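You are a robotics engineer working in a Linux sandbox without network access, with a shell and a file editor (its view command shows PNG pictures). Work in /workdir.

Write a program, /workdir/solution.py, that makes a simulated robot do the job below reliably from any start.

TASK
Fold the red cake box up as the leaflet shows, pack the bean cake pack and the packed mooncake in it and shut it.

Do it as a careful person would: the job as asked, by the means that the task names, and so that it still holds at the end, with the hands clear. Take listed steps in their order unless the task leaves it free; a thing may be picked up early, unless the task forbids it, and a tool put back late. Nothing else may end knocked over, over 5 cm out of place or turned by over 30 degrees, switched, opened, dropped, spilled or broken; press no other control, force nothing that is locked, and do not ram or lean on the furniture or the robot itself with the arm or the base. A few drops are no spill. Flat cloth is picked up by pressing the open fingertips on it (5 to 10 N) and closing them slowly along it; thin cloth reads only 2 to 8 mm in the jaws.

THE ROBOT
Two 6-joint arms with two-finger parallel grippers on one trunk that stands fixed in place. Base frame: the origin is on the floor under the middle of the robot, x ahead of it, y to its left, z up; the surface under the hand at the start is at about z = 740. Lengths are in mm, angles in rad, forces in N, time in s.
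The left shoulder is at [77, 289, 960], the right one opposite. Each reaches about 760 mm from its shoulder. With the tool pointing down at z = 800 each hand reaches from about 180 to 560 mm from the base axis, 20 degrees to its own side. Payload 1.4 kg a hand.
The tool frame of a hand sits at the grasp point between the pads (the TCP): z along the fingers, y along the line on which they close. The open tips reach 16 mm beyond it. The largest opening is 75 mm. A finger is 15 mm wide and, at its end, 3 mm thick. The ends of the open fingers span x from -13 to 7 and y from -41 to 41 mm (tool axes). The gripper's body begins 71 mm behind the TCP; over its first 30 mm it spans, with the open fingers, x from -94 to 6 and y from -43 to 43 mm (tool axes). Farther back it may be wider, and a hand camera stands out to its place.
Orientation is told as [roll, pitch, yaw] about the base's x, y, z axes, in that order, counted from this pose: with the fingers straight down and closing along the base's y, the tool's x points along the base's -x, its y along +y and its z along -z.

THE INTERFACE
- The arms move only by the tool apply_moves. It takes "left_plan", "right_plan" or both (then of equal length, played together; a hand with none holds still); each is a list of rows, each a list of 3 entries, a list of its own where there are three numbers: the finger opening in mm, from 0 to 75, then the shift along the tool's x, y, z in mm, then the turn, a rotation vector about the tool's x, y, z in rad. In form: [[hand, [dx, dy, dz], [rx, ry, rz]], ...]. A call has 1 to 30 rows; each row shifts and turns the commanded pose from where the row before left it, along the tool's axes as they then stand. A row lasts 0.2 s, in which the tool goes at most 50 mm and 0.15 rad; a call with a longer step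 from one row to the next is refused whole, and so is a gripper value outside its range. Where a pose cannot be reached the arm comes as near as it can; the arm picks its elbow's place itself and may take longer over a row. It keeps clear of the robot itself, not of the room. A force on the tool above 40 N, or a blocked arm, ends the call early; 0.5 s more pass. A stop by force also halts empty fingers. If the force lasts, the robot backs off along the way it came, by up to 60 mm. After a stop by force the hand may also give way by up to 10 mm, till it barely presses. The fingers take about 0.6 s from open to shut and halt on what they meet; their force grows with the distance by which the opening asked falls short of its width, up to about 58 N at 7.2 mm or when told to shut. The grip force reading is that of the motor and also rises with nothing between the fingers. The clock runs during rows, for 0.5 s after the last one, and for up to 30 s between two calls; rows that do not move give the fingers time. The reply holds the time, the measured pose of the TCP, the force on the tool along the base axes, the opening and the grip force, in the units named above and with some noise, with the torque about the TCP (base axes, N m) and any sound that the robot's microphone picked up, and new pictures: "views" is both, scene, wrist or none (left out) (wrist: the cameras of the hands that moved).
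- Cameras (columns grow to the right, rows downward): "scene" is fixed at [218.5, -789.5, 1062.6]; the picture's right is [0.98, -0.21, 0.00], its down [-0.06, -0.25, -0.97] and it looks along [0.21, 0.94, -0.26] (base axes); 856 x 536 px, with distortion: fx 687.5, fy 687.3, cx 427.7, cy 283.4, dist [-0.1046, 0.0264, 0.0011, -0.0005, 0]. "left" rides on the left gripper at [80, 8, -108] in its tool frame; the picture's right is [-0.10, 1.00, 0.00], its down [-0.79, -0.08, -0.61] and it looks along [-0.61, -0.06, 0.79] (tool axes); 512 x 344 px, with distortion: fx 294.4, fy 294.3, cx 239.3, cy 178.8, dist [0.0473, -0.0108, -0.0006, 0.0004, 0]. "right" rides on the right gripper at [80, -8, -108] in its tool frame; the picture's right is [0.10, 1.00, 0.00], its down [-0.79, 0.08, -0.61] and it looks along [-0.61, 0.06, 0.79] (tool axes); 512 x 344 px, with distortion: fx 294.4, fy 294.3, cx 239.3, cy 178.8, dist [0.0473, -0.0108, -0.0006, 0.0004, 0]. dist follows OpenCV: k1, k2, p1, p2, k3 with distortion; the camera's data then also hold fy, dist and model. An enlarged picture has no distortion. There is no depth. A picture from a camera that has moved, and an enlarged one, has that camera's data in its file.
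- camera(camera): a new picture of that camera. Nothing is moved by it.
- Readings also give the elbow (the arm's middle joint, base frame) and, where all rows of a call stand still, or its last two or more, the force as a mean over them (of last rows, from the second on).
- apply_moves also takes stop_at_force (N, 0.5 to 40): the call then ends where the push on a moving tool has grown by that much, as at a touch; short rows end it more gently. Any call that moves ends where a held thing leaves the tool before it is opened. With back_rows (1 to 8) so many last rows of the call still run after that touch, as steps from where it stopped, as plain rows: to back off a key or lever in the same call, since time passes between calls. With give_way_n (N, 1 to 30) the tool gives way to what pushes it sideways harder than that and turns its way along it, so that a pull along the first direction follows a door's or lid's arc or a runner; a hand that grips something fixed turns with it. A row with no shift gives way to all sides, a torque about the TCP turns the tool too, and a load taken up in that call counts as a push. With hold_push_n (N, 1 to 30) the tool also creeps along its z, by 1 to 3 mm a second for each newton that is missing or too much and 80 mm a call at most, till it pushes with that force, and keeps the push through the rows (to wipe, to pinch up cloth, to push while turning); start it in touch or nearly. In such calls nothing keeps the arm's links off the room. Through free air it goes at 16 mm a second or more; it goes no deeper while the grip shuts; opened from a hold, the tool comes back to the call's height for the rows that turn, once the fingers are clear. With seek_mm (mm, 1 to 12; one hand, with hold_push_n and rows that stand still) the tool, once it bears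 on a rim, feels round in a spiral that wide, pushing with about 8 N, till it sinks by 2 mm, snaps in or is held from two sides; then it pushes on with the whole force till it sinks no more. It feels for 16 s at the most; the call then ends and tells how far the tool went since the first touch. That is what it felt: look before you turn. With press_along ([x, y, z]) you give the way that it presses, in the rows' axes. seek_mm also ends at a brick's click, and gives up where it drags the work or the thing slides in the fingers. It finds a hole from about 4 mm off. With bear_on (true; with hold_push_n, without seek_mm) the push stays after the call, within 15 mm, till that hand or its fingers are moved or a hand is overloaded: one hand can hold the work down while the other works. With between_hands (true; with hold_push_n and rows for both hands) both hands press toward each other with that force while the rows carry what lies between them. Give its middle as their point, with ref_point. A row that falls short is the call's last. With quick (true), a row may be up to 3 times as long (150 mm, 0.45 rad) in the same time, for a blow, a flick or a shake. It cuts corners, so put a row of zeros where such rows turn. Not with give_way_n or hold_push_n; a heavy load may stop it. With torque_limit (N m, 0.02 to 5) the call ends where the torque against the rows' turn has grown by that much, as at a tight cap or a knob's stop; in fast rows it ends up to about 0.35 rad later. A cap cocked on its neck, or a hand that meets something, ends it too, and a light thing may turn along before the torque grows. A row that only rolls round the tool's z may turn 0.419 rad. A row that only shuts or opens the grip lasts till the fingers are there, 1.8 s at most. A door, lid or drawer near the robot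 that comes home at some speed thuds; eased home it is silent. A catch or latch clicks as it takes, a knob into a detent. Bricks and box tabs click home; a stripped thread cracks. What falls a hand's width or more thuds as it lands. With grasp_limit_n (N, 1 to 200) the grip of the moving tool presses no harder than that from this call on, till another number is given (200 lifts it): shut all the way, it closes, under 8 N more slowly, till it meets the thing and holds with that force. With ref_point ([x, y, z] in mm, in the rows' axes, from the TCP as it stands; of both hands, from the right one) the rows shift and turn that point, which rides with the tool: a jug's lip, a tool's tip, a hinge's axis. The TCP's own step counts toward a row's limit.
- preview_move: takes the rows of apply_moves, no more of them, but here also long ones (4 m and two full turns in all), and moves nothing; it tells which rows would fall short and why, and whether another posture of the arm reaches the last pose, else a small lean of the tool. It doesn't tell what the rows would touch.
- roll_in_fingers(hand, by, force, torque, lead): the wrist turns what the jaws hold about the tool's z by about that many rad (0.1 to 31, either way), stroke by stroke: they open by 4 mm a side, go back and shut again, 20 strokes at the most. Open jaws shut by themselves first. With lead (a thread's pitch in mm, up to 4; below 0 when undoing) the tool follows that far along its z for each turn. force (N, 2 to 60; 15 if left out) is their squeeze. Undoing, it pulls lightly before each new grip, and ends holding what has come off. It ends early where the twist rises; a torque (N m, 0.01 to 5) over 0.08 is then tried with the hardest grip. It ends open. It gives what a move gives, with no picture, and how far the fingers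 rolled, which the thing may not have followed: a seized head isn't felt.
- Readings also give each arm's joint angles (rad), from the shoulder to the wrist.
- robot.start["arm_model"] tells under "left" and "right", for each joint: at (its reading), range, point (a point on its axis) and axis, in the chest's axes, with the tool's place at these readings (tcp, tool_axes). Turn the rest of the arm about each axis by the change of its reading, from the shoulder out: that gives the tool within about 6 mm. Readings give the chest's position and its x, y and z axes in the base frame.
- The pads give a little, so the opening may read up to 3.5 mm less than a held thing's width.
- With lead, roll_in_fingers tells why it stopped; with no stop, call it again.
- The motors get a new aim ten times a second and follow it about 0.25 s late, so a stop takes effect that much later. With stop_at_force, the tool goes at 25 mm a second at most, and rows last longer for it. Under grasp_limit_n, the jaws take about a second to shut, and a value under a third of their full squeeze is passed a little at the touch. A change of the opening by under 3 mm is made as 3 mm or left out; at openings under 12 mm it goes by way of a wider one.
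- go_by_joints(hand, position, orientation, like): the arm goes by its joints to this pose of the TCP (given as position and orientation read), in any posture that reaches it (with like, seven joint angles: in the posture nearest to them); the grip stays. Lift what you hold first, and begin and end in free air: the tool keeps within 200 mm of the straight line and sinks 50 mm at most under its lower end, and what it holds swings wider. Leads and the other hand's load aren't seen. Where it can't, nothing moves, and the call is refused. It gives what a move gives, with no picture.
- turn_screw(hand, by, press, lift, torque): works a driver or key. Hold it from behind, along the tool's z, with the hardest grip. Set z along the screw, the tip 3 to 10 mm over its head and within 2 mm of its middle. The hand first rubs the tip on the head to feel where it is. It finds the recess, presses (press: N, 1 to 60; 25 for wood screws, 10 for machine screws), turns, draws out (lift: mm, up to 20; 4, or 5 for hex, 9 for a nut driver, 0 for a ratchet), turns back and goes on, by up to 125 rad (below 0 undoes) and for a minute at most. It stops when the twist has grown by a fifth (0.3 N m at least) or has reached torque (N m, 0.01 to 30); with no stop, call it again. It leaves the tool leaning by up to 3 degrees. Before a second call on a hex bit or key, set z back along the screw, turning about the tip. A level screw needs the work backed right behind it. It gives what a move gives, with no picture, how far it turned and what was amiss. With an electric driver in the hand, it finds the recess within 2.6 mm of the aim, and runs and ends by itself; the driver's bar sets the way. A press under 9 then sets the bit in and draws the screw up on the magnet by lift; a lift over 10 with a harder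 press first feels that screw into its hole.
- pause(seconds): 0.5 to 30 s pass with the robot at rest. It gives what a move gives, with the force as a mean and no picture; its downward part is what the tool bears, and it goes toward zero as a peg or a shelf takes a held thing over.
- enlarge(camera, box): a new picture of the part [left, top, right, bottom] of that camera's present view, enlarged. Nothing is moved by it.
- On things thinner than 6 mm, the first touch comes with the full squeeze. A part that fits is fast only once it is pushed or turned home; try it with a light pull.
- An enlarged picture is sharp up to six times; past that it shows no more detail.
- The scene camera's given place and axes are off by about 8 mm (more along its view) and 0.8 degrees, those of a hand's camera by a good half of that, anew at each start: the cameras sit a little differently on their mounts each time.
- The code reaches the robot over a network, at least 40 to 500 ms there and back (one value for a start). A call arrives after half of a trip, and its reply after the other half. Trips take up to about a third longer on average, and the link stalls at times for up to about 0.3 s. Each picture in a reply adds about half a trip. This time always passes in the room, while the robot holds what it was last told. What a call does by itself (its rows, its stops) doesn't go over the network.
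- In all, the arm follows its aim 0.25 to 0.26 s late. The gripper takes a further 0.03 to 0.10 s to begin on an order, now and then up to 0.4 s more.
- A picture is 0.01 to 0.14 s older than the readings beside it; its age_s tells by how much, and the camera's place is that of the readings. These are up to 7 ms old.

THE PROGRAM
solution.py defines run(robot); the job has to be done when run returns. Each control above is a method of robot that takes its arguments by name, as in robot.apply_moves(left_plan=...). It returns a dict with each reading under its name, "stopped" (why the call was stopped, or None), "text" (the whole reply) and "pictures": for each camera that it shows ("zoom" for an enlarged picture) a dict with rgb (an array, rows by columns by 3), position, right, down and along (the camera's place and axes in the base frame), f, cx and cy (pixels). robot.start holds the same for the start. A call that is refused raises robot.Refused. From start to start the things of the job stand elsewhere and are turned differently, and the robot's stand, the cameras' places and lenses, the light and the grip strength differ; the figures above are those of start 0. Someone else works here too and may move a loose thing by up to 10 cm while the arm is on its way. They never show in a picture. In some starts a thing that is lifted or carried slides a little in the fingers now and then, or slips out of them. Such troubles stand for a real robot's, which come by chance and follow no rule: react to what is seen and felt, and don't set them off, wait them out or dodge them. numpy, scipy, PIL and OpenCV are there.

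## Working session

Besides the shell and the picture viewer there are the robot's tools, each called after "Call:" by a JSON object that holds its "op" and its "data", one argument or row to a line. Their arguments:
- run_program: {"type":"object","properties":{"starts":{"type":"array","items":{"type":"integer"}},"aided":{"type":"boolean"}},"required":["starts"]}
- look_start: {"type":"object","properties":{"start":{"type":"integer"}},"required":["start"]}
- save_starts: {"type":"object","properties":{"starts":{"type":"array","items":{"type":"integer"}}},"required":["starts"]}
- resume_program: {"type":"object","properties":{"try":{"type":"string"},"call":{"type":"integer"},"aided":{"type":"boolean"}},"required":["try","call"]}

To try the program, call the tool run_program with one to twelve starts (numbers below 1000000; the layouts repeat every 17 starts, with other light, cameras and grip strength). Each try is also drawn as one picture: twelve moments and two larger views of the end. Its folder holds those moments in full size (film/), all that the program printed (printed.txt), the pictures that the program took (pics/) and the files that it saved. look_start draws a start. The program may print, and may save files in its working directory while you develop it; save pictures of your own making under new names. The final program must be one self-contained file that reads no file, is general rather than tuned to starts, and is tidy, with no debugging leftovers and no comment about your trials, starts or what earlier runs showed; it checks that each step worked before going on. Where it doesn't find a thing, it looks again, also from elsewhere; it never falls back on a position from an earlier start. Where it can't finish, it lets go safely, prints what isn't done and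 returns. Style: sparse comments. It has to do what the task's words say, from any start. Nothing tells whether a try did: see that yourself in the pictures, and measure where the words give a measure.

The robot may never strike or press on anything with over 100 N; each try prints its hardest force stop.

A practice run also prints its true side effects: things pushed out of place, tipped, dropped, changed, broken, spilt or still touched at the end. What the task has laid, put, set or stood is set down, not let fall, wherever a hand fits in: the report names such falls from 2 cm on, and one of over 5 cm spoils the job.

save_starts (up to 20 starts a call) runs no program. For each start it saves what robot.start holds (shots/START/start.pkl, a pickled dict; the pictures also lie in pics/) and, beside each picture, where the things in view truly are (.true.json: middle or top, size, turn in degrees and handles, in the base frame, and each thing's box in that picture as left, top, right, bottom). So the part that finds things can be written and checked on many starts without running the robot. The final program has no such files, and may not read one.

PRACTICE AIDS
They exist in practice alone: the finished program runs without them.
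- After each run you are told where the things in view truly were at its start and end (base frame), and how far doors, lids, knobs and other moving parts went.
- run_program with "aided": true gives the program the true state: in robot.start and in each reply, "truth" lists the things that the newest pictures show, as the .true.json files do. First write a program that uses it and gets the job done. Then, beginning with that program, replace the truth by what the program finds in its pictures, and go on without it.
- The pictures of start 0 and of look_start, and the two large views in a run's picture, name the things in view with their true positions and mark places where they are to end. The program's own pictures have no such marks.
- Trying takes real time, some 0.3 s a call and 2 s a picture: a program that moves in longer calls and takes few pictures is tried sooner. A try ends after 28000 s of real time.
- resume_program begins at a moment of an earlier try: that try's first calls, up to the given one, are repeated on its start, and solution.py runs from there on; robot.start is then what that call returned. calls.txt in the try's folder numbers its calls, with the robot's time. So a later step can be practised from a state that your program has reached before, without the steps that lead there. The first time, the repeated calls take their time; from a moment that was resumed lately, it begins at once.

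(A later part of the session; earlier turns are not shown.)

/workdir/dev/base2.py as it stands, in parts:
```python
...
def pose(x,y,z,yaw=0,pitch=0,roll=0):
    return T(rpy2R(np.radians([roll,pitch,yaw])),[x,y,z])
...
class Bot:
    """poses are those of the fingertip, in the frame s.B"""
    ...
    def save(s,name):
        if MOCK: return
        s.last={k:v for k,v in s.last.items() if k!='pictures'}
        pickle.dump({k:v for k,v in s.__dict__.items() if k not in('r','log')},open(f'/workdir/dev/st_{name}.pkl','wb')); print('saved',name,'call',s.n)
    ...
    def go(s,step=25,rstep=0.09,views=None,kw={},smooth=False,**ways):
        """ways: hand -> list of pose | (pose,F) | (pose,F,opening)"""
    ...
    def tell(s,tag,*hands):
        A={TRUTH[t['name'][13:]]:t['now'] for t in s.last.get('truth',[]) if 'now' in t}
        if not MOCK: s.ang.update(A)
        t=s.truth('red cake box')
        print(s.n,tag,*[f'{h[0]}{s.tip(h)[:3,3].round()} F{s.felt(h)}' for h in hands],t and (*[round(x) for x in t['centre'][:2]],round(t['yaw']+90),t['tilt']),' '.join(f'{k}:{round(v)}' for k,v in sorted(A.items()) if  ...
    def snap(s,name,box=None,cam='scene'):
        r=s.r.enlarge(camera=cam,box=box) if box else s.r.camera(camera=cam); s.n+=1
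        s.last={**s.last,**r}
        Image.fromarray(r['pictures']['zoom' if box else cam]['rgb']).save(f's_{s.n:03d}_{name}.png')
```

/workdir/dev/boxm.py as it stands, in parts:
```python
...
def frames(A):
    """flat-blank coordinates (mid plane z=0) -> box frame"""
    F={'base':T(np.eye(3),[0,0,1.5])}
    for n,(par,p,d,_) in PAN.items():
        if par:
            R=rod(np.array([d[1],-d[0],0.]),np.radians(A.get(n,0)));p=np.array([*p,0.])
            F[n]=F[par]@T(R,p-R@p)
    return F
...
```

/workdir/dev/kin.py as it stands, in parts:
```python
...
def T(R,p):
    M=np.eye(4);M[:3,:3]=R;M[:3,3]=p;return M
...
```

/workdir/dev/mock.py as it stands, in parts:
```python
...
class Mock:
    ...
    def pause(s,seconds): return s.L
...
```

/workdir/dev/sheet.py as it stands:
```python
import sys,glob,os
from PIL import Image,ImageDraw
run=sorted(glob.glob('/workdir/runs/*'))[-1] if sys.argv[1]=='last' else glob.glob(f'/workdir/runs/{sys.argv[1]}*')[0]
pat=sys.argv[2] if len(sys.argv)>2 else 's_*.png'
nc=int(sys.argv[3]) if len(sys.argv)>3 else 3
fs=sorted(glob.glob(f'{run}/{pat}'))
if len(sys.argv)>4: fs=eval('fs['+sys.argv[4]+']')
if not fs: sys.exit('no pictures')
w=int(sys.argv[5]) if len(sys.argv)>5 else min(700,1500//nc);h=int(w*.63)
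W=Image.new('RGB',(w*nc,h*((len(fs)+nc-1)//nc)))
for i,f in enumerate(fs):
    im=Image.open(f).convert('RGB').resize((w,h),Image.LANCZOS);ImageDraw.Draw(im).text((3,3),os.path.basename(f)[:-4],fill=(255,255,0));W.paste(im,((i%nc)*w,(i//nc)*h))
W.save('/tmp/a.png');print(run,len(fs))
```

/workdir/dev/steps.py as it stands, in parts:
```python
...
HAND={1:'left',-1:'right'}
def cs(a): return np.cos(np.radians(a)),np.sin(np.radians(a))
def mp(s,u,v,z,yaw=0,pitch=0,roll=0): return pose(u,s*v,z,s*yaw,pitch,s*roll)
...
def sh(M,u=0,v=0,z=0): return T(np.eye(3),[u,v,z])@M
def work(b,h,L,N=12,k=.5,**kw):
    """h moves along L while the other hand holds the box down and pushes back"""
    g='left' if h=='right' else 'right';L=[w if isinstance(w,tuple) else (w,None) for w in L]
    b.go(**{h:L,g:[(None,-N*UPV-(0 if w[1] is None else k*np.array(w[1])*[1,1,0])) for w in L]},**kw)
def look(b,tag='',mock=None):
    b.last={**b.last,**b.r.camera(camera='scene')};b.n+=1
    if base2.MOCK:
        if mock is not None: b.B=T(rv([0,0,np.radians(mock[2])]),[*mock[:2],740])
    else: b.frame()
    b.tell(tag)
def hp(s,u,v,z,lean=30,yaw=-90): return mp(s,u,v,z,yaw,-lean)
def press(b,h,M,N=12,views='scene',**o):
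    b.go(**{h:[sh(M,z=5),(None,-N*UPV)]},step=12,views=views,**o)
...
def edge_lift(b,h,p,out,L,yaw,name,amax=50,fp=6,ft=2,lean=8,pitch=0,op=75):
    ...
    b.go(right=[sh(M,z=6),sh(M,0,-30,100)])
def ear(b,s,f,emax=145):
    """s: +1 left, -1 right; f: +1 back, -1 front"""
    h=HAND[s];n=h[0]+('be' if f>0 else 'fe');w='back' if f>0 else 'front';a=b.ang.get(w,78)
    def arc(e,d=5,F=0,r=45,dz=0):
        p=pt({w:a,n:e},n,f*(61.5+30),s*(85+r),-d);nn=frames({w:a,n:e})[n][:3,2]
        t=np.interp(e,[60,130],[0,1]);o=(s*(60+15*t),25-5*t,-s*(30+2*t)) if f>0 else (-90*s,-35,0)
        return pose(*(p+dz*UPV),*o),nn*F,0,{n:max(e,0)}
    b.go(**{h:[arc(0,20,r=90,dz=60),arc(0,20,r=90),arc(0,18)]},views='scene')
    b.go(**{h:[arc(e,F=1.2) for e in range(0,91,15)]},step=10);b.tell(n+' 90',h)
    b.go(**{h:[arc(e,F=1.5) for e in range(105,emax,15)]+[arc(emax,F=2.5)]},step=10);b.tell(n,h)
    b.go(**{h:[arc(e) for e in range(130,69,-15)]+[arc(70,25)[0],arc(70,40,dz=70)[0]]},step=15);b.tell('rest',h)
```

Call:
{"op": "resume_program", "data": {
  "try": "042_start1",
  "call": 36,
  "aided": true
}}

```text
start 1: the program ran to its end; ended at 166 s after 24 calls; force stops 0; side effects: gift is still touched; picture: runs/045_start1/film.png
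truly, at the start (base frame, mm): red cake box middle [379.0, 122.0, 741.0], turned -80.0 degrees; bean cake pack middle [292.0, -196.0, 750.0], turned 46.0 degrees; red cake box inside top [383.0, 123.0, 743.0], turned -80.0 degrees; packed mooncake middle [425.0, -250.0, 751.0], turned -151.0 degrees; red cake box left outer wall middle [359.0, 243.0, 741.0], turned to 0.0 degrees (shut 90.0, open 0.0); red cake box front wall middle [286.0, 106.0, 741.0], turned to 0.0 degrees (shut 90.0, open 0.0); red cake box left front ear middle [268.0, 217.0, 741.0], turned to -0.0 degrees (shut 90.0, open 0.0); red cake box left wall top middle [353.0, 280.0, 741.0], turned to 0.0 degrees (shut 90.0, open 0.0); red cake box back wall middle [474.0, 138.0, 741.0], turned to -0.0 degrees (shut 90.0, open 0.0); red cake box left back ear middle [453.0, 249.0, 741.0], turned to 0.0 degrees (shut 90.0, open 0.0); red cake box left inner wall middle [347.0, 316.0, 741.0], turned to 0.0 degrees (shut 90.0, open 0.0); red cake box right outer wall middle [400.0, 1.0, 741.0], turned to 0.0 degrees (shut 90.0, open 0.0); red cake box right front ear middle [305.0, -5.0, 741.0], turned to -0.0 degrees (shut 90.0, open 0.0); red cake box right back ear middle [491.0, 27.0, 741.0], turned to 0.0 degrees (shut 90.0, open 0.0); red cake box right wall top middle [406.0, -36.0, 741.0], turned to 0.0 degrees (shut 90.0, open 0.0); red cake box left lid wing middle [550.0, 255.0, 741.0], turned to 0.0 degrees (shut 90.0, open 0.0)
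truly, at the end (base frame, mm): red cake box middle [387.0, 116.0, 741.0], turned -96.0 degrees; bean cake pack middle [292.0, -196.0, 750.0], turned 46.0 degrees; red cake box inside top [391.0, 115.0, 743.0], turned -96.0 degrees; packed mooncake middle [425.0, -250.0, 751.0], turned -151.0 degrees; red cake box right outer wall middle [375.0, -6.0, 742.0], turned to 0.0 degrees (shut 90.0, open 0.0); red cake box back wall middle [469.0, 108.0, 769.0], turned to 52.5 degrees (shut 90.0, open 0.0); red cake box left front ear middle [339.0, 213.0, 783.0], turned to 75.0 degrees (shut 90.0, open 0.0); red cake box front wall middle [307.0, 123.0, 770.0], turned to 56.2 degrees (shut 90.0, open 0.0); red cake box right back ear middle [457.0, -4.0, 767.0], turned to -1.2 degrees (shut 90.0, open 0.0); red cake box right front ear middle [296.0, 11.0, 768.0], turned to -1.1 degrees (shut 90.0, open 0.0); red cake box right wall top middle [371.0, -43.0, 742.0], turned to 1.2 degrees (shut 90.0, open 0.0); red cake box left wall top middle [402.0, 275.0, 742.0], turned to 0.2 degrees (shut 90.0, open 0.0); red cake box left outer wall middle [399.0, 238.0, 741.0], turned to -0.0 degrees (shut 90.0, open 0.0); red cake box left inner wall middle [406.0, 311.0, 742.0], turned to 0.1 degrees (shut 90.0, open 0.0); red cake box left back ear middle [458.0, 207.0, 782.0], turned to 62.0 degrees (shut 90.0, open 0.0); red cake box right inner wall middle [368.0, -80.0, 742.0], turned to -0.0 degrees (shut 90.0, open 0.0)
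truly, parts that move: red cake box left outer wall turns from 90 (shut) to 0 (open) degrees: 0 at the start, 0 to 0 on the way, -0 at the end; red cake box front wall turns from 90 (shut) to 0 (open) degrees: 0 at the start, 0 to 86.3 on the way, 56.2 at the end; red cake box left front ear turns from 90 (shut) to 0 (open) degrees: -0 at the start, -1.2 to 147.1 on the way, 75 at the end; red cake box left wall top turns from 90 (shut) to 0 (open) degrees: 0 at the start, 0 to 0.2 on the way, 0.2 at the end; red cake box back wall turns from 90 (shut) to 0 (open) degrees: -0 at the start, -0 to 75.5 on the way, 52.5 at the end; red cake box left back ear turns from 90 (shut) to 0 (open) degrees: 0 at the start, -1.2 to 131.9 on the way, 62 at the end; red cake box left inner wall turns from 90 (shut) to 0 (open) degrees: 0 at the start, 0 to 0.1 on the way, 0.1 at the end; red cake box right outer wall turns from 90 (shut) to 0 (open) degrees: 0 at the start, 0 to 2 on the way, 0 at the end
41 80 l[110.  64. 148.] F[-2.1 -0.4  1. ] (387, 116, -6, 2) back:76 front:69 lwing:28 rout:2
42 120 l[-20.  62. 139.] F[-0.6  0.5 -0.2] (387, 116, -5, 0) front:69 lwing:28
43 144 l[-70.  61.  94.] F[-0.9  0.9 -1.1] (387, 116, -5, 0) front:69 lid:18 lwing:28 rbe:-2
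44 rest l[153. 171. 132.] F[-0.5  0.7  0.7] (387, 116, -5, 0) back:66 front:69 lid:2 lwing:28
46 back (387, 116, -5, 0) front:69 lid:2 lwing:28
saved b6 call 46
50 lbe 90 l[31. 88. 47.] F[ 1.2 -1.8 -1.3] (387, 116, -6, 0) back:66 front:69 lbe:92 lwing:28
51 lbe l[51. 49. 45.] F[ 2.7 -2.  -2. ] (387, 116, -6, 0) back:52 front:69 lbe:132 lwing:28
52 rest l[ 47. 138. 109.] F[-1.1  1.7  2.3] (387, 116, -6, 0) back:52 front:69 lbe:62 lwing:28
56 lfe 90 l[-35.  92.  43.] F[ 0.5 -1.8  1.1] (387, 116, -6, 0) back:52 front:86 lbe:62 lfe:90
57 lfe l[-58.  52.  38.] F[-0.3 -2.  -2.3] (387, 116, -6, 0) back:52 front:55 lbe:62 lfe:147
58 rest l[-46. 137. 109.] F[-0.2  1.9  3.7] (387, 116, -6, 0) back:52 front:56 lbe:62 lfe:75
59 ears (387, 116, -6, 0) back:52 front:56 lbe:62 lfe:75
saved b7 call 60
```

```bash
cd /workdir; python3 dev/sheet.py last 's_*.png' 1 ':' 856; cat > solution.py <<'E'
import sys; sys.path.insert(0,'/workdir/dev')
from steps import *
def run(robot):
    b=Bot(robot,'b7')
    def arc(a,F=1.,v=55):
        c,s=cs(a);k=np.interp(a,[70,100],[20,0]);r=np.interp(a,[70,100],[68,52])
        return pose(-61.5-r*c-5*s,v,max(r*s-k,6)+1.5-4*min(c,0),-90,-25),np.array([s,0,c])*F,0
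    P=arc(45)[0]
    b.go(left=[sh(P,-5,30,90),sh(P,-5)],views='scene')
    for a in (70,80,92,100,108):
        b.go(left=[arc(x) for x in np.linspace(50,a,4)],step=12);b.tell(a,'left')
        b.go(left=[arc(x,0) for x in np.linspace(a,45,4)],step=12);b.tell('rest')
    b.r.pause(seconds=20);b.go(left=P);b.tell('later')
E
python3 dev/mock.py 1 b7 2>&1 | tail -1
```

```text
/workdir/runs/045_start1 1
calls 12 time 20
```

Call:
{"op": "resume_program", "data": {
  "try": "045_start1",
  "call": 60,
  "aided": true
}}

```text
start 1: the program ran to its end; ended at 209 s after 13 calls; force stops 0; side effects: gift is still touched; picture: runs/046_start1/film.png
truly, at the start (base frame, mm): red cake box middle [379.0, 122.0, 741.0], turned -80.0 degrees; bean cake pack middle [292.0, -196.0, 750.0], turned 46.0 degrees; red cake box inside top [383.0, 123.0, 743.0], turned -80.0 degrees; packed mooncake middle [425.0, -250.0, 751.0], turned -151.0 degrees; red cake box left outer wall middle [359.0, 243.0, 741.0], turned to 0.0 degrees (shut 90.0, open 0.0); red cake box front wall middle [286.0, 106.0, 741.0], turned to 0.0 degrees (shut 90.0, open 0.0); red cake box left front ear middle [268.0, 217.0, 741.0], turned to -0.0 degrees (shut 90.0, open 0.0); red cake box left wall top middle [353.0, 280.0, 741.0], turned to 0.0 degrees (shut 90.0, open 0.0); red cake box back wall middle [474.0, 138.0, 741.0], turned to -0.0 degrees (shut 90.0, open 0.0); red cake box left back ear middle [453.0, 249.0, 741.0], turned to 0.0 degrees (shut 90.0, open 0.0); red cake box left inner wall middle [347.0, 316.0, 741.0], turned to 0.0 degrees (shut 90.0, open 0.0); red cake box right outer wall middle [400.0, 1.0, 741.0], turned to 0.0 degrees (shut 90.0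, open 0.0); red cake box right front ear middle [305.0, -5.0, 741.0], turned to -0.0 degrees (shut 90.0, open 0.0); red cake box right back ear middle [491.0, 27.0, 741.0], turned to 0.0 degrees (shut 90.0, open 0.0); red cake box right wall top middle [406.0, -36.0, 741.0], turned to 0.0 degrees (shut 90.0, open 0.0); red cake box left lid wing middle [550.0, 255.0, 741.0], turned to 0.0 degrees (shut 90.0, open 0.0)
truly, at the end (base frame, mm): red cake box middle [387.0, 116.0, 741.0], turned -96.0 degrees; bean cake pack middle [292.0, -196.0, 750.0], turned 46.0 degrees; red cake box inside top [391.0, 115.0, 743.0], turned -96.0 degrees; packed mooncake middle [425.0, -250.0, 751.0], turned -151.0 degrees; red cake box left front ear middle [348.0, 212.0, 781.0], turned to 75.0 degrees (shut 90.0, open 0.0); red cake box front wall middle [314.0, 123.0, 773.0], turned to 69.6 degrees (shut 90.0, open 0.0); red cake box right outer wall middle [375.0, -6.0, 742.0], turned to 0.0 degrees (shut 90.0, open 0.0); red cake box back wall middle [469.0, 108.0, 769.0], turned to 52.5 degrees (shut 90.0, open 0.0); red cake box right back ear middle [458.0, -4.0, 767.0], turned to -1.2 degrees (shut 90.0, open 0.0); red cake box right front ear middle [303.0, 11.0, 772.0], turned to -1.1 degrees (shut 90.0, open 0.0); red cake box right wall top middle [371.0, -43.0, 742.0], turned to 1.2 degrees (shut 90.0, open 0.0); red cake box left outer wall middle [399.0, 238.0, 741.0], turned to -0.0 degrees (shut 90.0, open 0.0); red cake box right inner wall middle [368.0, -80.0, 742.0], turned to -0.0 degrees (shut 90.0, open 0.0); red cake box left back ear middle [458.0, 207.0, 782.0], turned to 62.0 degrees (shut 90.0, open 0.0); red cake box left wall top middle [403.0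, 275.0, 742.0], turned to 0.2 degrees (shut 90.0, open 0.0); red cake box lid middle [525.0, 102.0, 844.0], turned to 1.2 degrees (shut 90.0, open 0.0)
truly, parts that move: red cake box left outer wall turns from 90 (shut) to 0 (open) degrees: 0 at the start, 0 to 0 on the way, -0 at the end; red cake box front wall turns from 90 (shut) to 0 (open) degrees: 0 at the start, 0 to 92.3 on the way, 69.6 at the end; red cake box left front ear turns from 90 (shut) to 0 (open) degrees: -0 at the start, -1.2 to 147.1 on the way, 75 at the end; red cake box left wall top turns from 90 (shut) to 0 (open) degrees: 0 at the start, 0 to 0.2 on the way, 0.2 at the end; red cake box back wall turns from 90 (shut) to 0 (open) degrees: -0 at the start, -0 to 75.5 on the way, 52.5 at the end; red cake box left back ear turns from 90 (shut) to 0 (open) degrees: 0 at the start, -1.2 to 131.9 on the way, 62 at the end; red cake box left inner wall turns from 90 (shut) to 0 (open) degrees: 0 at the start, 0 to 0.1 on the way, 0.1 at the end; red cake box right outer wall turns from 90 (shut) to 0 (open) degrees: 0 at the start, 0 to 2 on the way, 0 at the end
62 70 l[-87.  55.  44.] F[0.4 0.7 1.9] (387, 116, -6, 0) back:52 front:75 lbe:62 lfe:75
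63 rest (387, 116, -6, 0) back:52 front:70 lbe:62 lfe:75
64 80 l[-76.  55.  50.] F[0.5 0.4 2.6] (387, 116, -6, 0) back:52 front:84 lbe:62 lfe:75
65 rest (387, 116, -6, 0) back:52 front:70 lbe:62 lfe:75
66 92 l[-67.  57.  50.] F[0.7 0.1 3.1] (387, 116, -6, 0) back:52 front:92 lbe:62 lfe:75
67 rest (387, 116, -6, 0) back:52 front:70 lbe:62 lfe:75
68 100 l[-66.  57.  51.] F[1.3 0.3 4.2] (387, 116, -6, 0) back:52 front:92 lbe:62 lfe:75
69 rest (387, 116, -6, 0) back:52 front:70 lbe:62 lfe:75
70 108 l[-66.  56.  51.] F[2.5 0.4 1.9] (387, 116, -6, 0) back:52 front:92 lbe:62 lfe:75
71 rest (387, 116, -6, 0) back:52 front:70 lbe:62 lfe:75
72 later (387, 116, -6, 0) back:52 front:70 lbe:62 lfe:75
```

View /tmp/a.png

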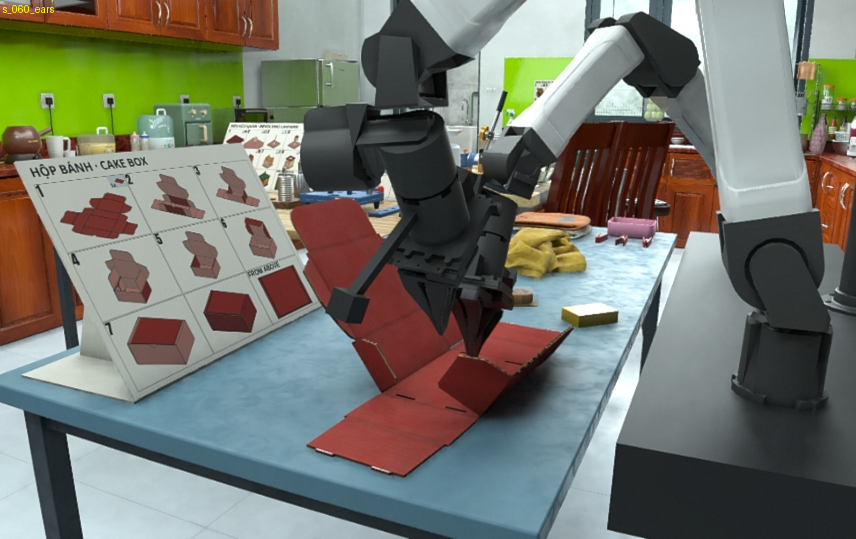

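```bash
cd /workdir
cat >> dev/steps.py <<'E'
def side_pt(s,o,be,r,d=3,u=-22):
    n=HAND[s][0];A={n+'out':o,n+'top':be/2,n+'in':be/2}
    return pt(A,n+'in',u,s*(163.1+r),-d),frames(A)[n+'in'][:3,2],A
def side_lift(b,s):
    h=HAND[s];n=h[0]
    edge_lift(b,h,(0,s*227.5),(0,s),68,0,n+'in',amax=65,ft=2.8,pitch=-3)
def side_roll(b,s,stop=None):
    h=HAND[s];n=h[0]
    def at(o,be,r,roll,op=0,F=0,d=4):
        p,nn,A=side_pt(s,o,be,r,d);return pose(*p,0,0,-s*roll)@T(np.eye(3),[0,s*op/2,0]),nn*F,op,A
    b.go(**{h:[(mp(s,-22,260,60,0,0,-30),None,0),mp(s,-22,245,15,0,0,-50)]},views='scene')
    work(b,h,[(mp(s,-22,215,8,0,0,-50),None),at(0,45,45,50,F=1),at(15,50,45,48,F=2),at(30,52,45,45,F=2),at(45,55,45,42,F=2),at(60,55,45,38,F=2)],step=10);b.tell('60',h)
    work(b,h,[at(75,55,44,33,F=2),at(90,55,42,28,F=2.5)],step=10);b.tell('90',h)
    if stop==90: return
    work(b,h,[at(90,62,42,25,66,F=2.5),at(90,75,41,22,66,F=3.5),at(90,90,40,20,64,F=4)],step=10,smooth=True);b.tell('b90',h)
    work(b,h,[at(90,105,40,17,60,F=4,d=3),at(90,120,40,14,54,F=4,d=2)],step=8,smooth=True);b.tell('b120',h)
    W=[]
    for be,ro in((135,10),(150,6),(165,2)):
        p,nn,A=side_pt(s,90,be,42,1.5);op=(91-abs(p[1]))/cs(ro)[0];W.append((at(90,be,42,ro,op,d=1.5)[0],np.array([0,0,-4*cs(be-90)[0]]),op,A))
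    work(b,h,W,step=6,smooth=True,kw=dict(grasp_limit_n=25));b.tell('b165',h)
    b.go(**{h:[(mp(s,-22,84.8,24),None,3),(None,None,3),(None,None,3)]});b.tell('pinch',h);print(b.last[h+'_opening'],b.last[h+'_finger_force'])
E
python3 - <<'E'
s=open('/workdir/dev/steps.py').read()
s=s.replace("f*(61.5+30),s*(85+r),-d)","f*(61.5+16),s*(85+r),-d)").replace("def ear(b,s,f,emax=145)","def ear(b,s,f,emax=150)")
open('/workdir/dev/steps.py','w').write(s)
E
cat > solution.py <<'E'
import sys; sys.path.insert(0,'/workdir/dev')
from steps import *
def run(robot):
    b=Bot(robot,'b6');b.ang['back']=66
    M=hp(-1,0,55,0,32)
    b.go(right=[hp(-1,0,150,110),sh(M,z=90)],left=pose(60,220,110,60,25,-30));press(b,'right',M)
    ear(b,1,1); b.go(left=[pose(0,170,130,0,0,-20),pose(-80,180,110,-90,-35)]); ear(b,1,-1); look(b,'ears'); b.save('b7')
    b.go(left=pose(0,190,110));side_lift(b,1);look(b,'lift');b.save('b8')
    side_roll(b,1);b.snap('pinch');b.go(left=[(None,None,40),None,None,pose(-22,85,110)]);look(b,'end');b.snap('end');b.snap('end',cam='left')
E
python3 dev/mock.py 1 b6
```

```text
!! run:7 ear:102 | l fing-lbe -1, l fing-lfe -1
!! run:7 ear:103 | l fing-lbe -1, l fing-lfe -1
!! run:7 ear:104 | l fing-lfe -1
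!! run:7 ear:105 | l fing-lfe -1
!! run:9 side_r:121 work:12 | l fing-lfe 0
!! run:9 side_r:125 work:12 | l fing-lfe -1
!! run:9 side_r:126 | l fing-lout 0, l fing-ltop 0, l fing-lin -1
!! run:9 | l fing-lfe 0
calls 26 time 68
```

Call:
{"op": "resume_program", "data": {
  "try": "045_start1",
  "call": 46,
  "aided": true
}}

```text
start 1: the program ran to its end; ended at 203 s after 32 calls; force stops 0; side effects: gift is still touched; gift left inner is still touched; picture: runs/047_start1/film.png
truly, at the start (base frame, mm): red cake box middle [379.0, 122.0, 741.0], turned -80.0 degrees; bean cake pack middle [292.0, -196.0, 750.0], turned 46.0 degrees; red cake box inside top [383.0, 123.0, 743.0], turned -80.0 degrees; packed mooncake middle [425.0, -250.0, 751.0], turned -151.0 degrees; red cake box left outer wall middle [359.0, 243.0, 741.0], turned to 0.0 degrees (shut 90.0, open 0.0); red cake box front wall middle [286.0, 106.0, 741.0], turned to 0.0 degrees (shut 90.0, open 0.0); red cake box left front ear middle [268.0, 217.0, 741.0], turned to -0.0 degrees (shut 90.0, open 0.0); red cake box left wall top middle [353.0, 280.0, 741.0], turned to 0.0 degrees (shut 90.0, open 0.0); red cake box back wall middle [474.0, 138.0, 741.0], turned to -0.0 degrees (shut 90.0, open 0.0); red cake box left back ear middle [453.0, 249.0, 741.0], turned to 0.0 degrees (shut 90.0, open 0.0); red cake box left inner wall middle [347.0, 316.0, 741.0], turned to 0.0 degrees (shut 90.0, open 0.0); red cake box right outer wall middle [400.0, 1.0, 741.0], turned to 0.0 degrees (shut 90.0, open 0.0); red cake box right front ear middle [305.0, -5.0, 741.0], turned to -0.0 degrees (shut 90.0, open 0.0); red cake box right back ear middle [491.0, 27.0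, 741.0], turned to 0.0 degrees (shut 90.0, open 0.0); red cake box right wall top middle [406.0, -36.0, 741.0], turned to 0.0 degrees (shut 90.0, open 0.0); red cake box left lid wing middle [550.0, 255.0, 741.0], turned to 0.0 degrees (shut 90.0, open 0.0)
truly, at the end (base frame, mm): red cake box middle [387.0, 115.0, 741.0], turned -95.0 degrees; bean cake pack middle [292.0, -196.0, 750.0], turned 46.0 degrees; red cake box inside top [391.0, 115.0, 743.0], turned -95.0 degrees; packed mooncake middle [425.0, -250.0, 751.0], turned -151.0 degrees; red cake box left inner wall middle [394.0, 198.0, 831.0], turned to 69.6 degrees (shut 90.0, open 0.0); red cake box right outer wall middle [376.0, -7.0, 742.0], turned to 0.0 degrees (shut 90.0, open 0.0); red cake box left wall top middle [396.0, 225.0, 810.0], turned to 6.2 degrees (shut 90.0, open 0.0); red cake box right back ear middle [455.0, -4.0, 769.0], turned to -1.2 degrees (shut 90.0, open 0.0); red cake box left front ear middle [340.0, 209.0, 783.0], turned to 80.8 degrees (shut 90.0, open 0.0); red cake box right wall top middle [373.0, -44.0, 742.0], turned to 1.2 degrees (shut 90.0, open 0.0); red cake box right front ear middle [299.0, 10.0, 769.0], turned to -1.1 degrees (shut 90.0, open 0.0); red cake box left outer wall middle [395.0, 214.0, 774.0], turned to 71.8 degrees (shut 90.0, open 0.0); red cake box back wall middle [465.0, 108.0, 771.0], turned to 59.7 degrees (shut 90.0, open 0.0); red cake box front wall middle [309.0, 122.0, 771.0], turned to 59.8 degrees (shut 90.0, open 0.0); red cake box left back ear middle [449.0, 200.0, 783.0], turned to 79.2 degrees (shut 90.0, open 0.0); red cake box right inner wall middle [370.0, -81.0, 742.0], turned to -0.0 degrees (shut 90.0, open 0.0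)
truly, parts that move: red cake box left outer wall turns from 90 (shut) to 0 (open) degrees: 0 at the start, 0 to 91.6 on the way, 71.8 at the end; red cake box front wall turns from 90 (shut) to 0 (open) degrees: 0 at the start, 0 to 69.8 on the way, 59.8 at the end; red cake box left front ear turns from 90 (shut) to 0 (open) degrees: -0 at the start, -1.2 to 158.1 on the way, 80.8 at the end; red cake box left wall top turns from 90 (shut) to 0 (open) degrees: 0 at the start, 0 to 14.8 on the way, 6.2 at the end; red cake box back wall turns from 90 (shut) to 0 (open) degrees: -0 at the start, -0 to 75.5 on the way, 59.7 at the end; red cake box left back ear turns from 90 (shut) to 0 (open) degrees: 0 at the start, -1.3 to 139 on the way, 79.2 at the end; red cake box left inner wall turns from 90 (shut) to 0 (open) degrees: 0 at the start, 0 to 99.4 on the way, 69.6 at the end; red cake box right outer wall turns from 90 (shut) to 0 (open) degrees: 0 at the start, 0 to 2 on the way, 0 at the end
50 lbe 90 l[25. 88. 34.] F[ 1.3 -1.9 -1.5] (387, 116, -6, 0) back:66 front:69 lbe:93 lwing:28
51 lbe l[48. 47. 31.] F[ 3.2 -2.2 -2.6] (387, 116, -6, 0) back:50 front:69 lbe:139 lwing:28
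52 rest l[ 41. 137.  98.] F[-0.8  1.8  2. ] (387, 116, -6, 0) back:56 front:69 lbe:61 lwing:28
56 lfe 90 l[-27.  89.  31.] F[ 0.4 -1.5  0.4] (387, 115, -5, 0) back:56 front:70 lbe:61 lfe:92
57 lfe l[-57.  46.  24.] F[-0.5 -0.3 -0.2] (387, 115, -5, 0) back:56 front:58 lbe:61 lfe:158
58 rest l[-42. 136.  96.] F[-0.2  2.2  3.9] (387, 115, -5, 0) back:56 front:58 lbe:61 lfe:81
59 ears (387, 115, -5, 0) back:56 front:58 lbe:61 lfe:81
saved b7 call 59
lin down [ 7.9 -0. ] edge [-2.5 -0.1] 64 lifted l[ -2. 152.  66.] F[ 0.2 -6.  -0.2] (387, 115, -5, 0) back:56 front:58 lbe:61 lfe:81 lin:50 ltop:15
66 lift (387, 115, -5, 0) back:56 front:58 lbe:61 lfe:81 lin:22
saved b8 call 66
68 60 l[-22. 104. 108.] F[-0.4 -1.  -1.1] (387, 115, -5, 0) back:56 front:58 lbe:72 lfe:81 lin:40 lout:63 ltop:11
69 90 l[-22.  51. 101.] F[-0.1 -0.9 -2.2] (387, 115, -5, 0) back:56 front:58 lbe:93 lfe:93 lin:41 lout:92 ltop:12
70 b90 l[-24.  68.  69.] F[-0.2  0.7 -6.7] (387, 115, -5, 0) back:56 front:58 lbe:89 lfe:89 lin:76 lout:89 ltop:8
71 b120 l[-24.  65.  64.] F[  0.    1.5 -16.1] (387, 115, -5, 0) back:56 front:58 lbe:90 lfe:90 lin:90 lout:90 ltop:2
72 b165 l[-24.  66.  64.] F[  0.8   1.3 -22.5] (387, 115, -5, 0) back:58 front:58 lbe:90 lfe:90 lin:95 lout:90 ltop:2
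73 pinch l[-24.  67.  62.] F[  1.6   1.7 -23.5] (387, 115, -5, 0) back:58 front:59 lbe:90 lfe:90 lin:99 lout:90 ltop:3
49.6 18.4
76 end (387, 115, -5, 0) back:60 front:60 lbe:79 lfe:81 lin:70 lout:72 ltop:6
```

```bash
cd /workdir; python3 dev/sheet.py last 's_*.png' 3 ':' 520; cat > solution.py <<'E'
import sys; sys.path.insert(0,'/workdir/dev')
from steps import *
def run(robot):
    b=Bot(robot,'b5')
    M=hp(-1,30,60,0,35)
    def arc(a,F=2.5,v=45,r=55):
        c,s=cs(a)
        return pose(-61.5-r*c-5*s,v,max(r*s,6)+1.5-4*min(c,0),-90,-25),np.array([s,0,c])*F,0,{'front':a}
    P=arc(58)[0]
    b.go(left=[sh(P,0,0,70)],right=sh(M,z=70));press(b,'right',M,10,left=[sh(P,-5)])
    work(b,'left',[arc(a) for a in np.arange(70,141,10)],N=10,step=10);b.tell(140,'left')
    for a,F in((143,6),(146,9),(150,12),(155,15),(160,18),(165,21)):
        a=min(a,b.ang['front']+10);work(b,'left',[arc(a,F)],N=8,step=4,k=0);b.tell(a,'left')
    b.snap('x');a=b.ang['front']
    work(b,'left',[arc(x,0) for x in np.linspace(a,65,6)],step=12);b.tell('rest','left')
E
python3 dev/mock.py 1 b5 2>&1 | tail -1
```

```text
/workdir/runs/047_start1 3
calls 10 time 16
```

View /tmp/a.png

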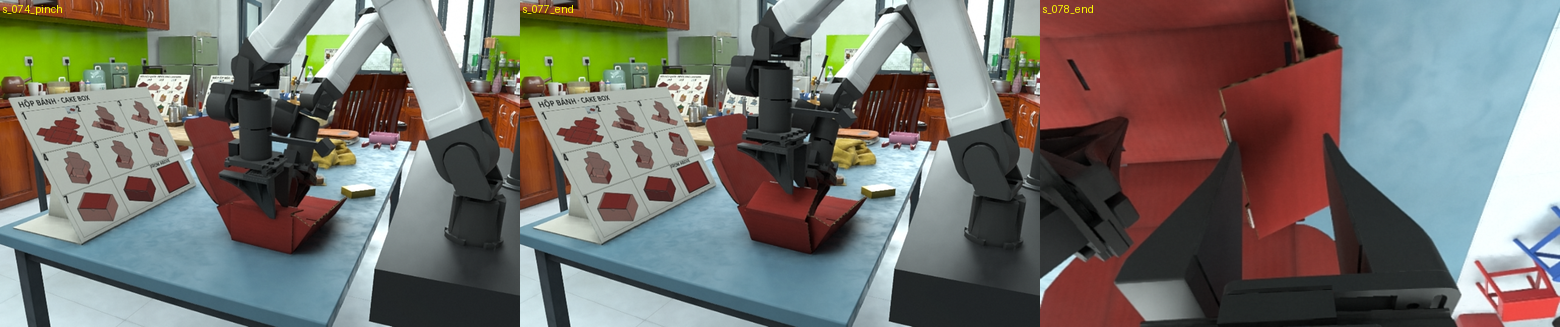

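Call:
{"op": "resume_program", "data": {
  "try": "042_start1",
  "call": 36,
  "aided": true
}}

```text
start 1: the program ran to its end; ended at 116 s after 11 calls; force stops 0; side effects: gift is still touched; picture: runs/048_start1/film.png
truly, at the start (base frame, mm): red cake box middle [379.0, 122.0, 741.0], turned -80.0 degrees; bean cake pack middle [292.0, -196.0, 750.0], turned 46.0 degrees; red cake box inside top [383.0, 123.0, 743.0], turned -80.0 degrees; packed mooncake middle [425.0, -250.0, 751.0], turned -151.0 degrees; red cake box left outer wall middle [359.0, 243.0, 741.0], turned to 0.0 degrees (shut 90.0, open 0.0); red cake box front wall middle [286.0, 106.0, 741.0], turned to 0.0 degrees (shut 90.0, open 0.0); red cake box left front ear middle [268.0, 217.0, 741.0], turned to -0.0 degrees (shut 90.0, open 0.0); red cake box left wall top middle [353.0, 280.0, 741.0], turned to 0.0 degrees (shut 90.0, open 0.0); red cake box back wall middle [474.0, 138.0, 741.0], turned to -0.0 degrees (shut 90.0, open 0.0); red cake box left back ear middle [453.0, 249.0, 741.0], turned to 0.0 degrees (shut 90.0, open 0.0); red cake box left inner wall middle [347.0, 316.0, 741.0], turned to 0.0 degrees (shut 90.0, open 0.0); red cake box right outer wall middle [400.0, 1.0, 741.0], turned to 0.0 degrees (shut 90.0, open 0.0); red cake box right front ear middle [305.0, -5.0, 741.0], turned to -0.0 degrees (shut 90.0, open 0.0); red cake box right back ear middle [491.0, 27.0, 741.0], turned to 0.0 degrees (shut 90.0, open 0.0); red cake box right wall top middle [406.0, -36.0, 741.0], turned to 0.0 degrees (shut 90.0, open 0.0); red cake box left lid wing middle [550.0, 255.0, 741.0], turned to 0.0 degrees (shut 90.0, open 0.0)
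truly, at the end (base frame, mm): red cake box middle [388.0, 118.0, 741.0], turned -96.0 degrees; bean cake pack middle [292.0, -196.0, 750.0], turned 46.0 degrees; red cake box inside top [392.0, 117.0, 743.0], turned -96.0 degrees; packed mooncake middle [425.0, -250.0, 751.0], turned -151.0 degrees; red cake box right outer wall middle [374.0, -4.0, 742.0], turned to 0.0 degrees (shut 90.0, open 0.0); red cake box front wall middle [328.0, 124.0, 775.0], turned to 92.9 degrees (shut 90.0, open 0.0); red cake box right back ear middle [466.0, -4.0, 754.0], turned to 0.0 degrees (shut 90.0, open 0.0); red cake box left front ear middle [322.0, 232.0, 775.0], turned to -40.5 degrees (shut 90.0, open 0.0); red cake box right wall top middle [370.0, -41.0, 742.0], turned to 0.1 degrees (shut 90.0, open 0.0); red cake box back wall middle [480.0, 108.0, 755.0], turned to 22.6 degrees (shut 90.0, open 0.0); red cake box right front ear middle [299.0, 21.0, 775.0], turned to -40.5 degrees (shut 90.0, open 0.0); red cake box right inner wall middle [366.0, -78.0, 742.0], turned to -0.0 degrees (shut 90.0, open 0.0); red cake box left outer wall middle [401.0, 240.0, 742.0], turned to 0.1 degrees (shut 90.0, open 0.0); red cake box right lid wing middle [558.0, -4.0, 783.0], turned to 0.1 degrees (shut 90.0, open 0.0); red cake box left wall top middle [405.0, 277.0, 742.0], turned to 0.1 degrees (shut 90.0, open 0.0); red cake box lid middle [569.0, 98.0, 783.0], turned to -7.9 degrees (shut 90.0, open 0.0)
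truly, parts that move: red cake box left outer wall turns from 90 (shut) to 0 (open) degrees: 0 at the start, 0 to 0.1 on the way, 0.1 at the end; red cake box front wall turns from 90 (shut) to 0 (open) degrees: 0 at the start, 0 to 161.5 on the way, 92.9 at the end; red cake box left front ear turns from 90 (shut) to 0 (open) degrees: -0 at the start, -78.4 to -0 on the way, -40.5 at the end; red cake box left wall top turns from 90 (shut) to 0 (open) degrees: 0 at the start, 0 to 0.1 on the way, 0.1 at the end; red cake box back wall turns from 90 (shut) to 0 (open) degrees: -0 at the start, -0 to 22.8 on the way, 22.6 at the end; red cake box left back ear turns from 90 (shut) to 0 (open) degrees: 0 at the start, 0 to 1.3 on the way, 1.3 at the end; red cake box left inner wall turns from 90 (shut) to 0 (open) degrees: 0 at the start, 0 to 0 on the way, 0 at the end; red cake box right outer wall turns from 90 (shut) to 0 (open) degrees: 0 at the start, 0 to 0 on the way, 0 at the end
39 140 l[-21.  43.  41.] F[ 1.7  0.4 -0.1] (387, 118, -6, 0) back:23 front:136 lfe:-3 rfe:-3
40 143 l[-18.  44.  38.] F[ 3.8  0.4 -3.6] (387, 118, -6, 0) back:23 front:139 lfe:-9 rfe:-9
41 146 l[-15.  44.  36.] F[ 5.2  0.4 -5.9] (387, 118, -6, 0) back:23 front:142 lfe:-15 rfe:-15
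42 150 l[-13.  44.  33.] F[  6.5   0.3 -10.2] (388, 118, -6, 0) back:23 front:146 lfe:-24 rfe:-24
43 155 l[-11.  44.  30.] F[  6.8   0.6 -12.6] (388, 118, -6, 0) back:23 front:150 lfe:-36 rfe:-36
44 159.5 l[-7. 44. 21.] F[  6.    1.3 -13.3] (388, 118, -6, 0) back:23 front:160 lfe:-73 rfe:-73
45 165 l[-7. 45. 19.] F[  5.8   0.8 -19.4] (388, 118, -6, 0) back:23 front:162 lfe:-78 rfe:-78
47 rest l[-90.  43.  52.] F[ 0.6  0.3 -1.9] (388, 118, -6, 0) back:23 front:93 lfe:-40 lid:-8 rfe:-40
```

```bash
cd /workdir; ls; wc -l dev/*.py; cat solution.py
```

```text
dev
pics
runs
shots
solution.py
start0
   27 dev/base0.py
   37 dev/base1.py
  104 dev/base2.py
   56 dev/boxm.py
   18 dev/cam0.py
   20 dev/exp_lid.py
   22 dev/exp_lift.py
   11 dev/exp_main.py
   53 dev/fit_outline.py
   56 dev/kin.py
   75 dev/mock.py
   13 dev/sheet.py
  126 dev/steps.py
   89 dev/steps_old.py
  707 total
import sys; sys.path.insert(0,'/workdir/dev')
from steps import *
def run(robot):
    b=Bot(robot,'b5')
    M=hp(-1,30,60,0,35)
    def arc(a,F=2.5,v=45,r=55):
        c,s=cs(a)
        return pose(-61.5-r*c-5*s,v,max(r*s,6)+1.5-4*min(c,0),-90,-25),np.array([s,0,c])*F,0,{'front':a}
    P=arc(58)[0]
    b.go(left=[sh(P,0,0,70)],right=sh(M,z=70));press(b,'right',M,10,left=[sh(P,-5)])
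    work(b,'left',[arc(a) for a in np.arange(70,141,10)],N=10,step=10);b.tell(140,'left')
    for a,F in((143,6),(146,9),(150,12),(155,15),(160,18),(165,21)):
        a=min(a,b.ang['front']+10);work(b,'left',[arc(a,F)],N=8,step=4,k=0);b.tell(a,'left')
    b.snap('x');a=b.ang['front']
    work(b,'left',[arc(x,0) for x in np.linspace(a,65,6)],step=12);b.tell('rest','left')
```

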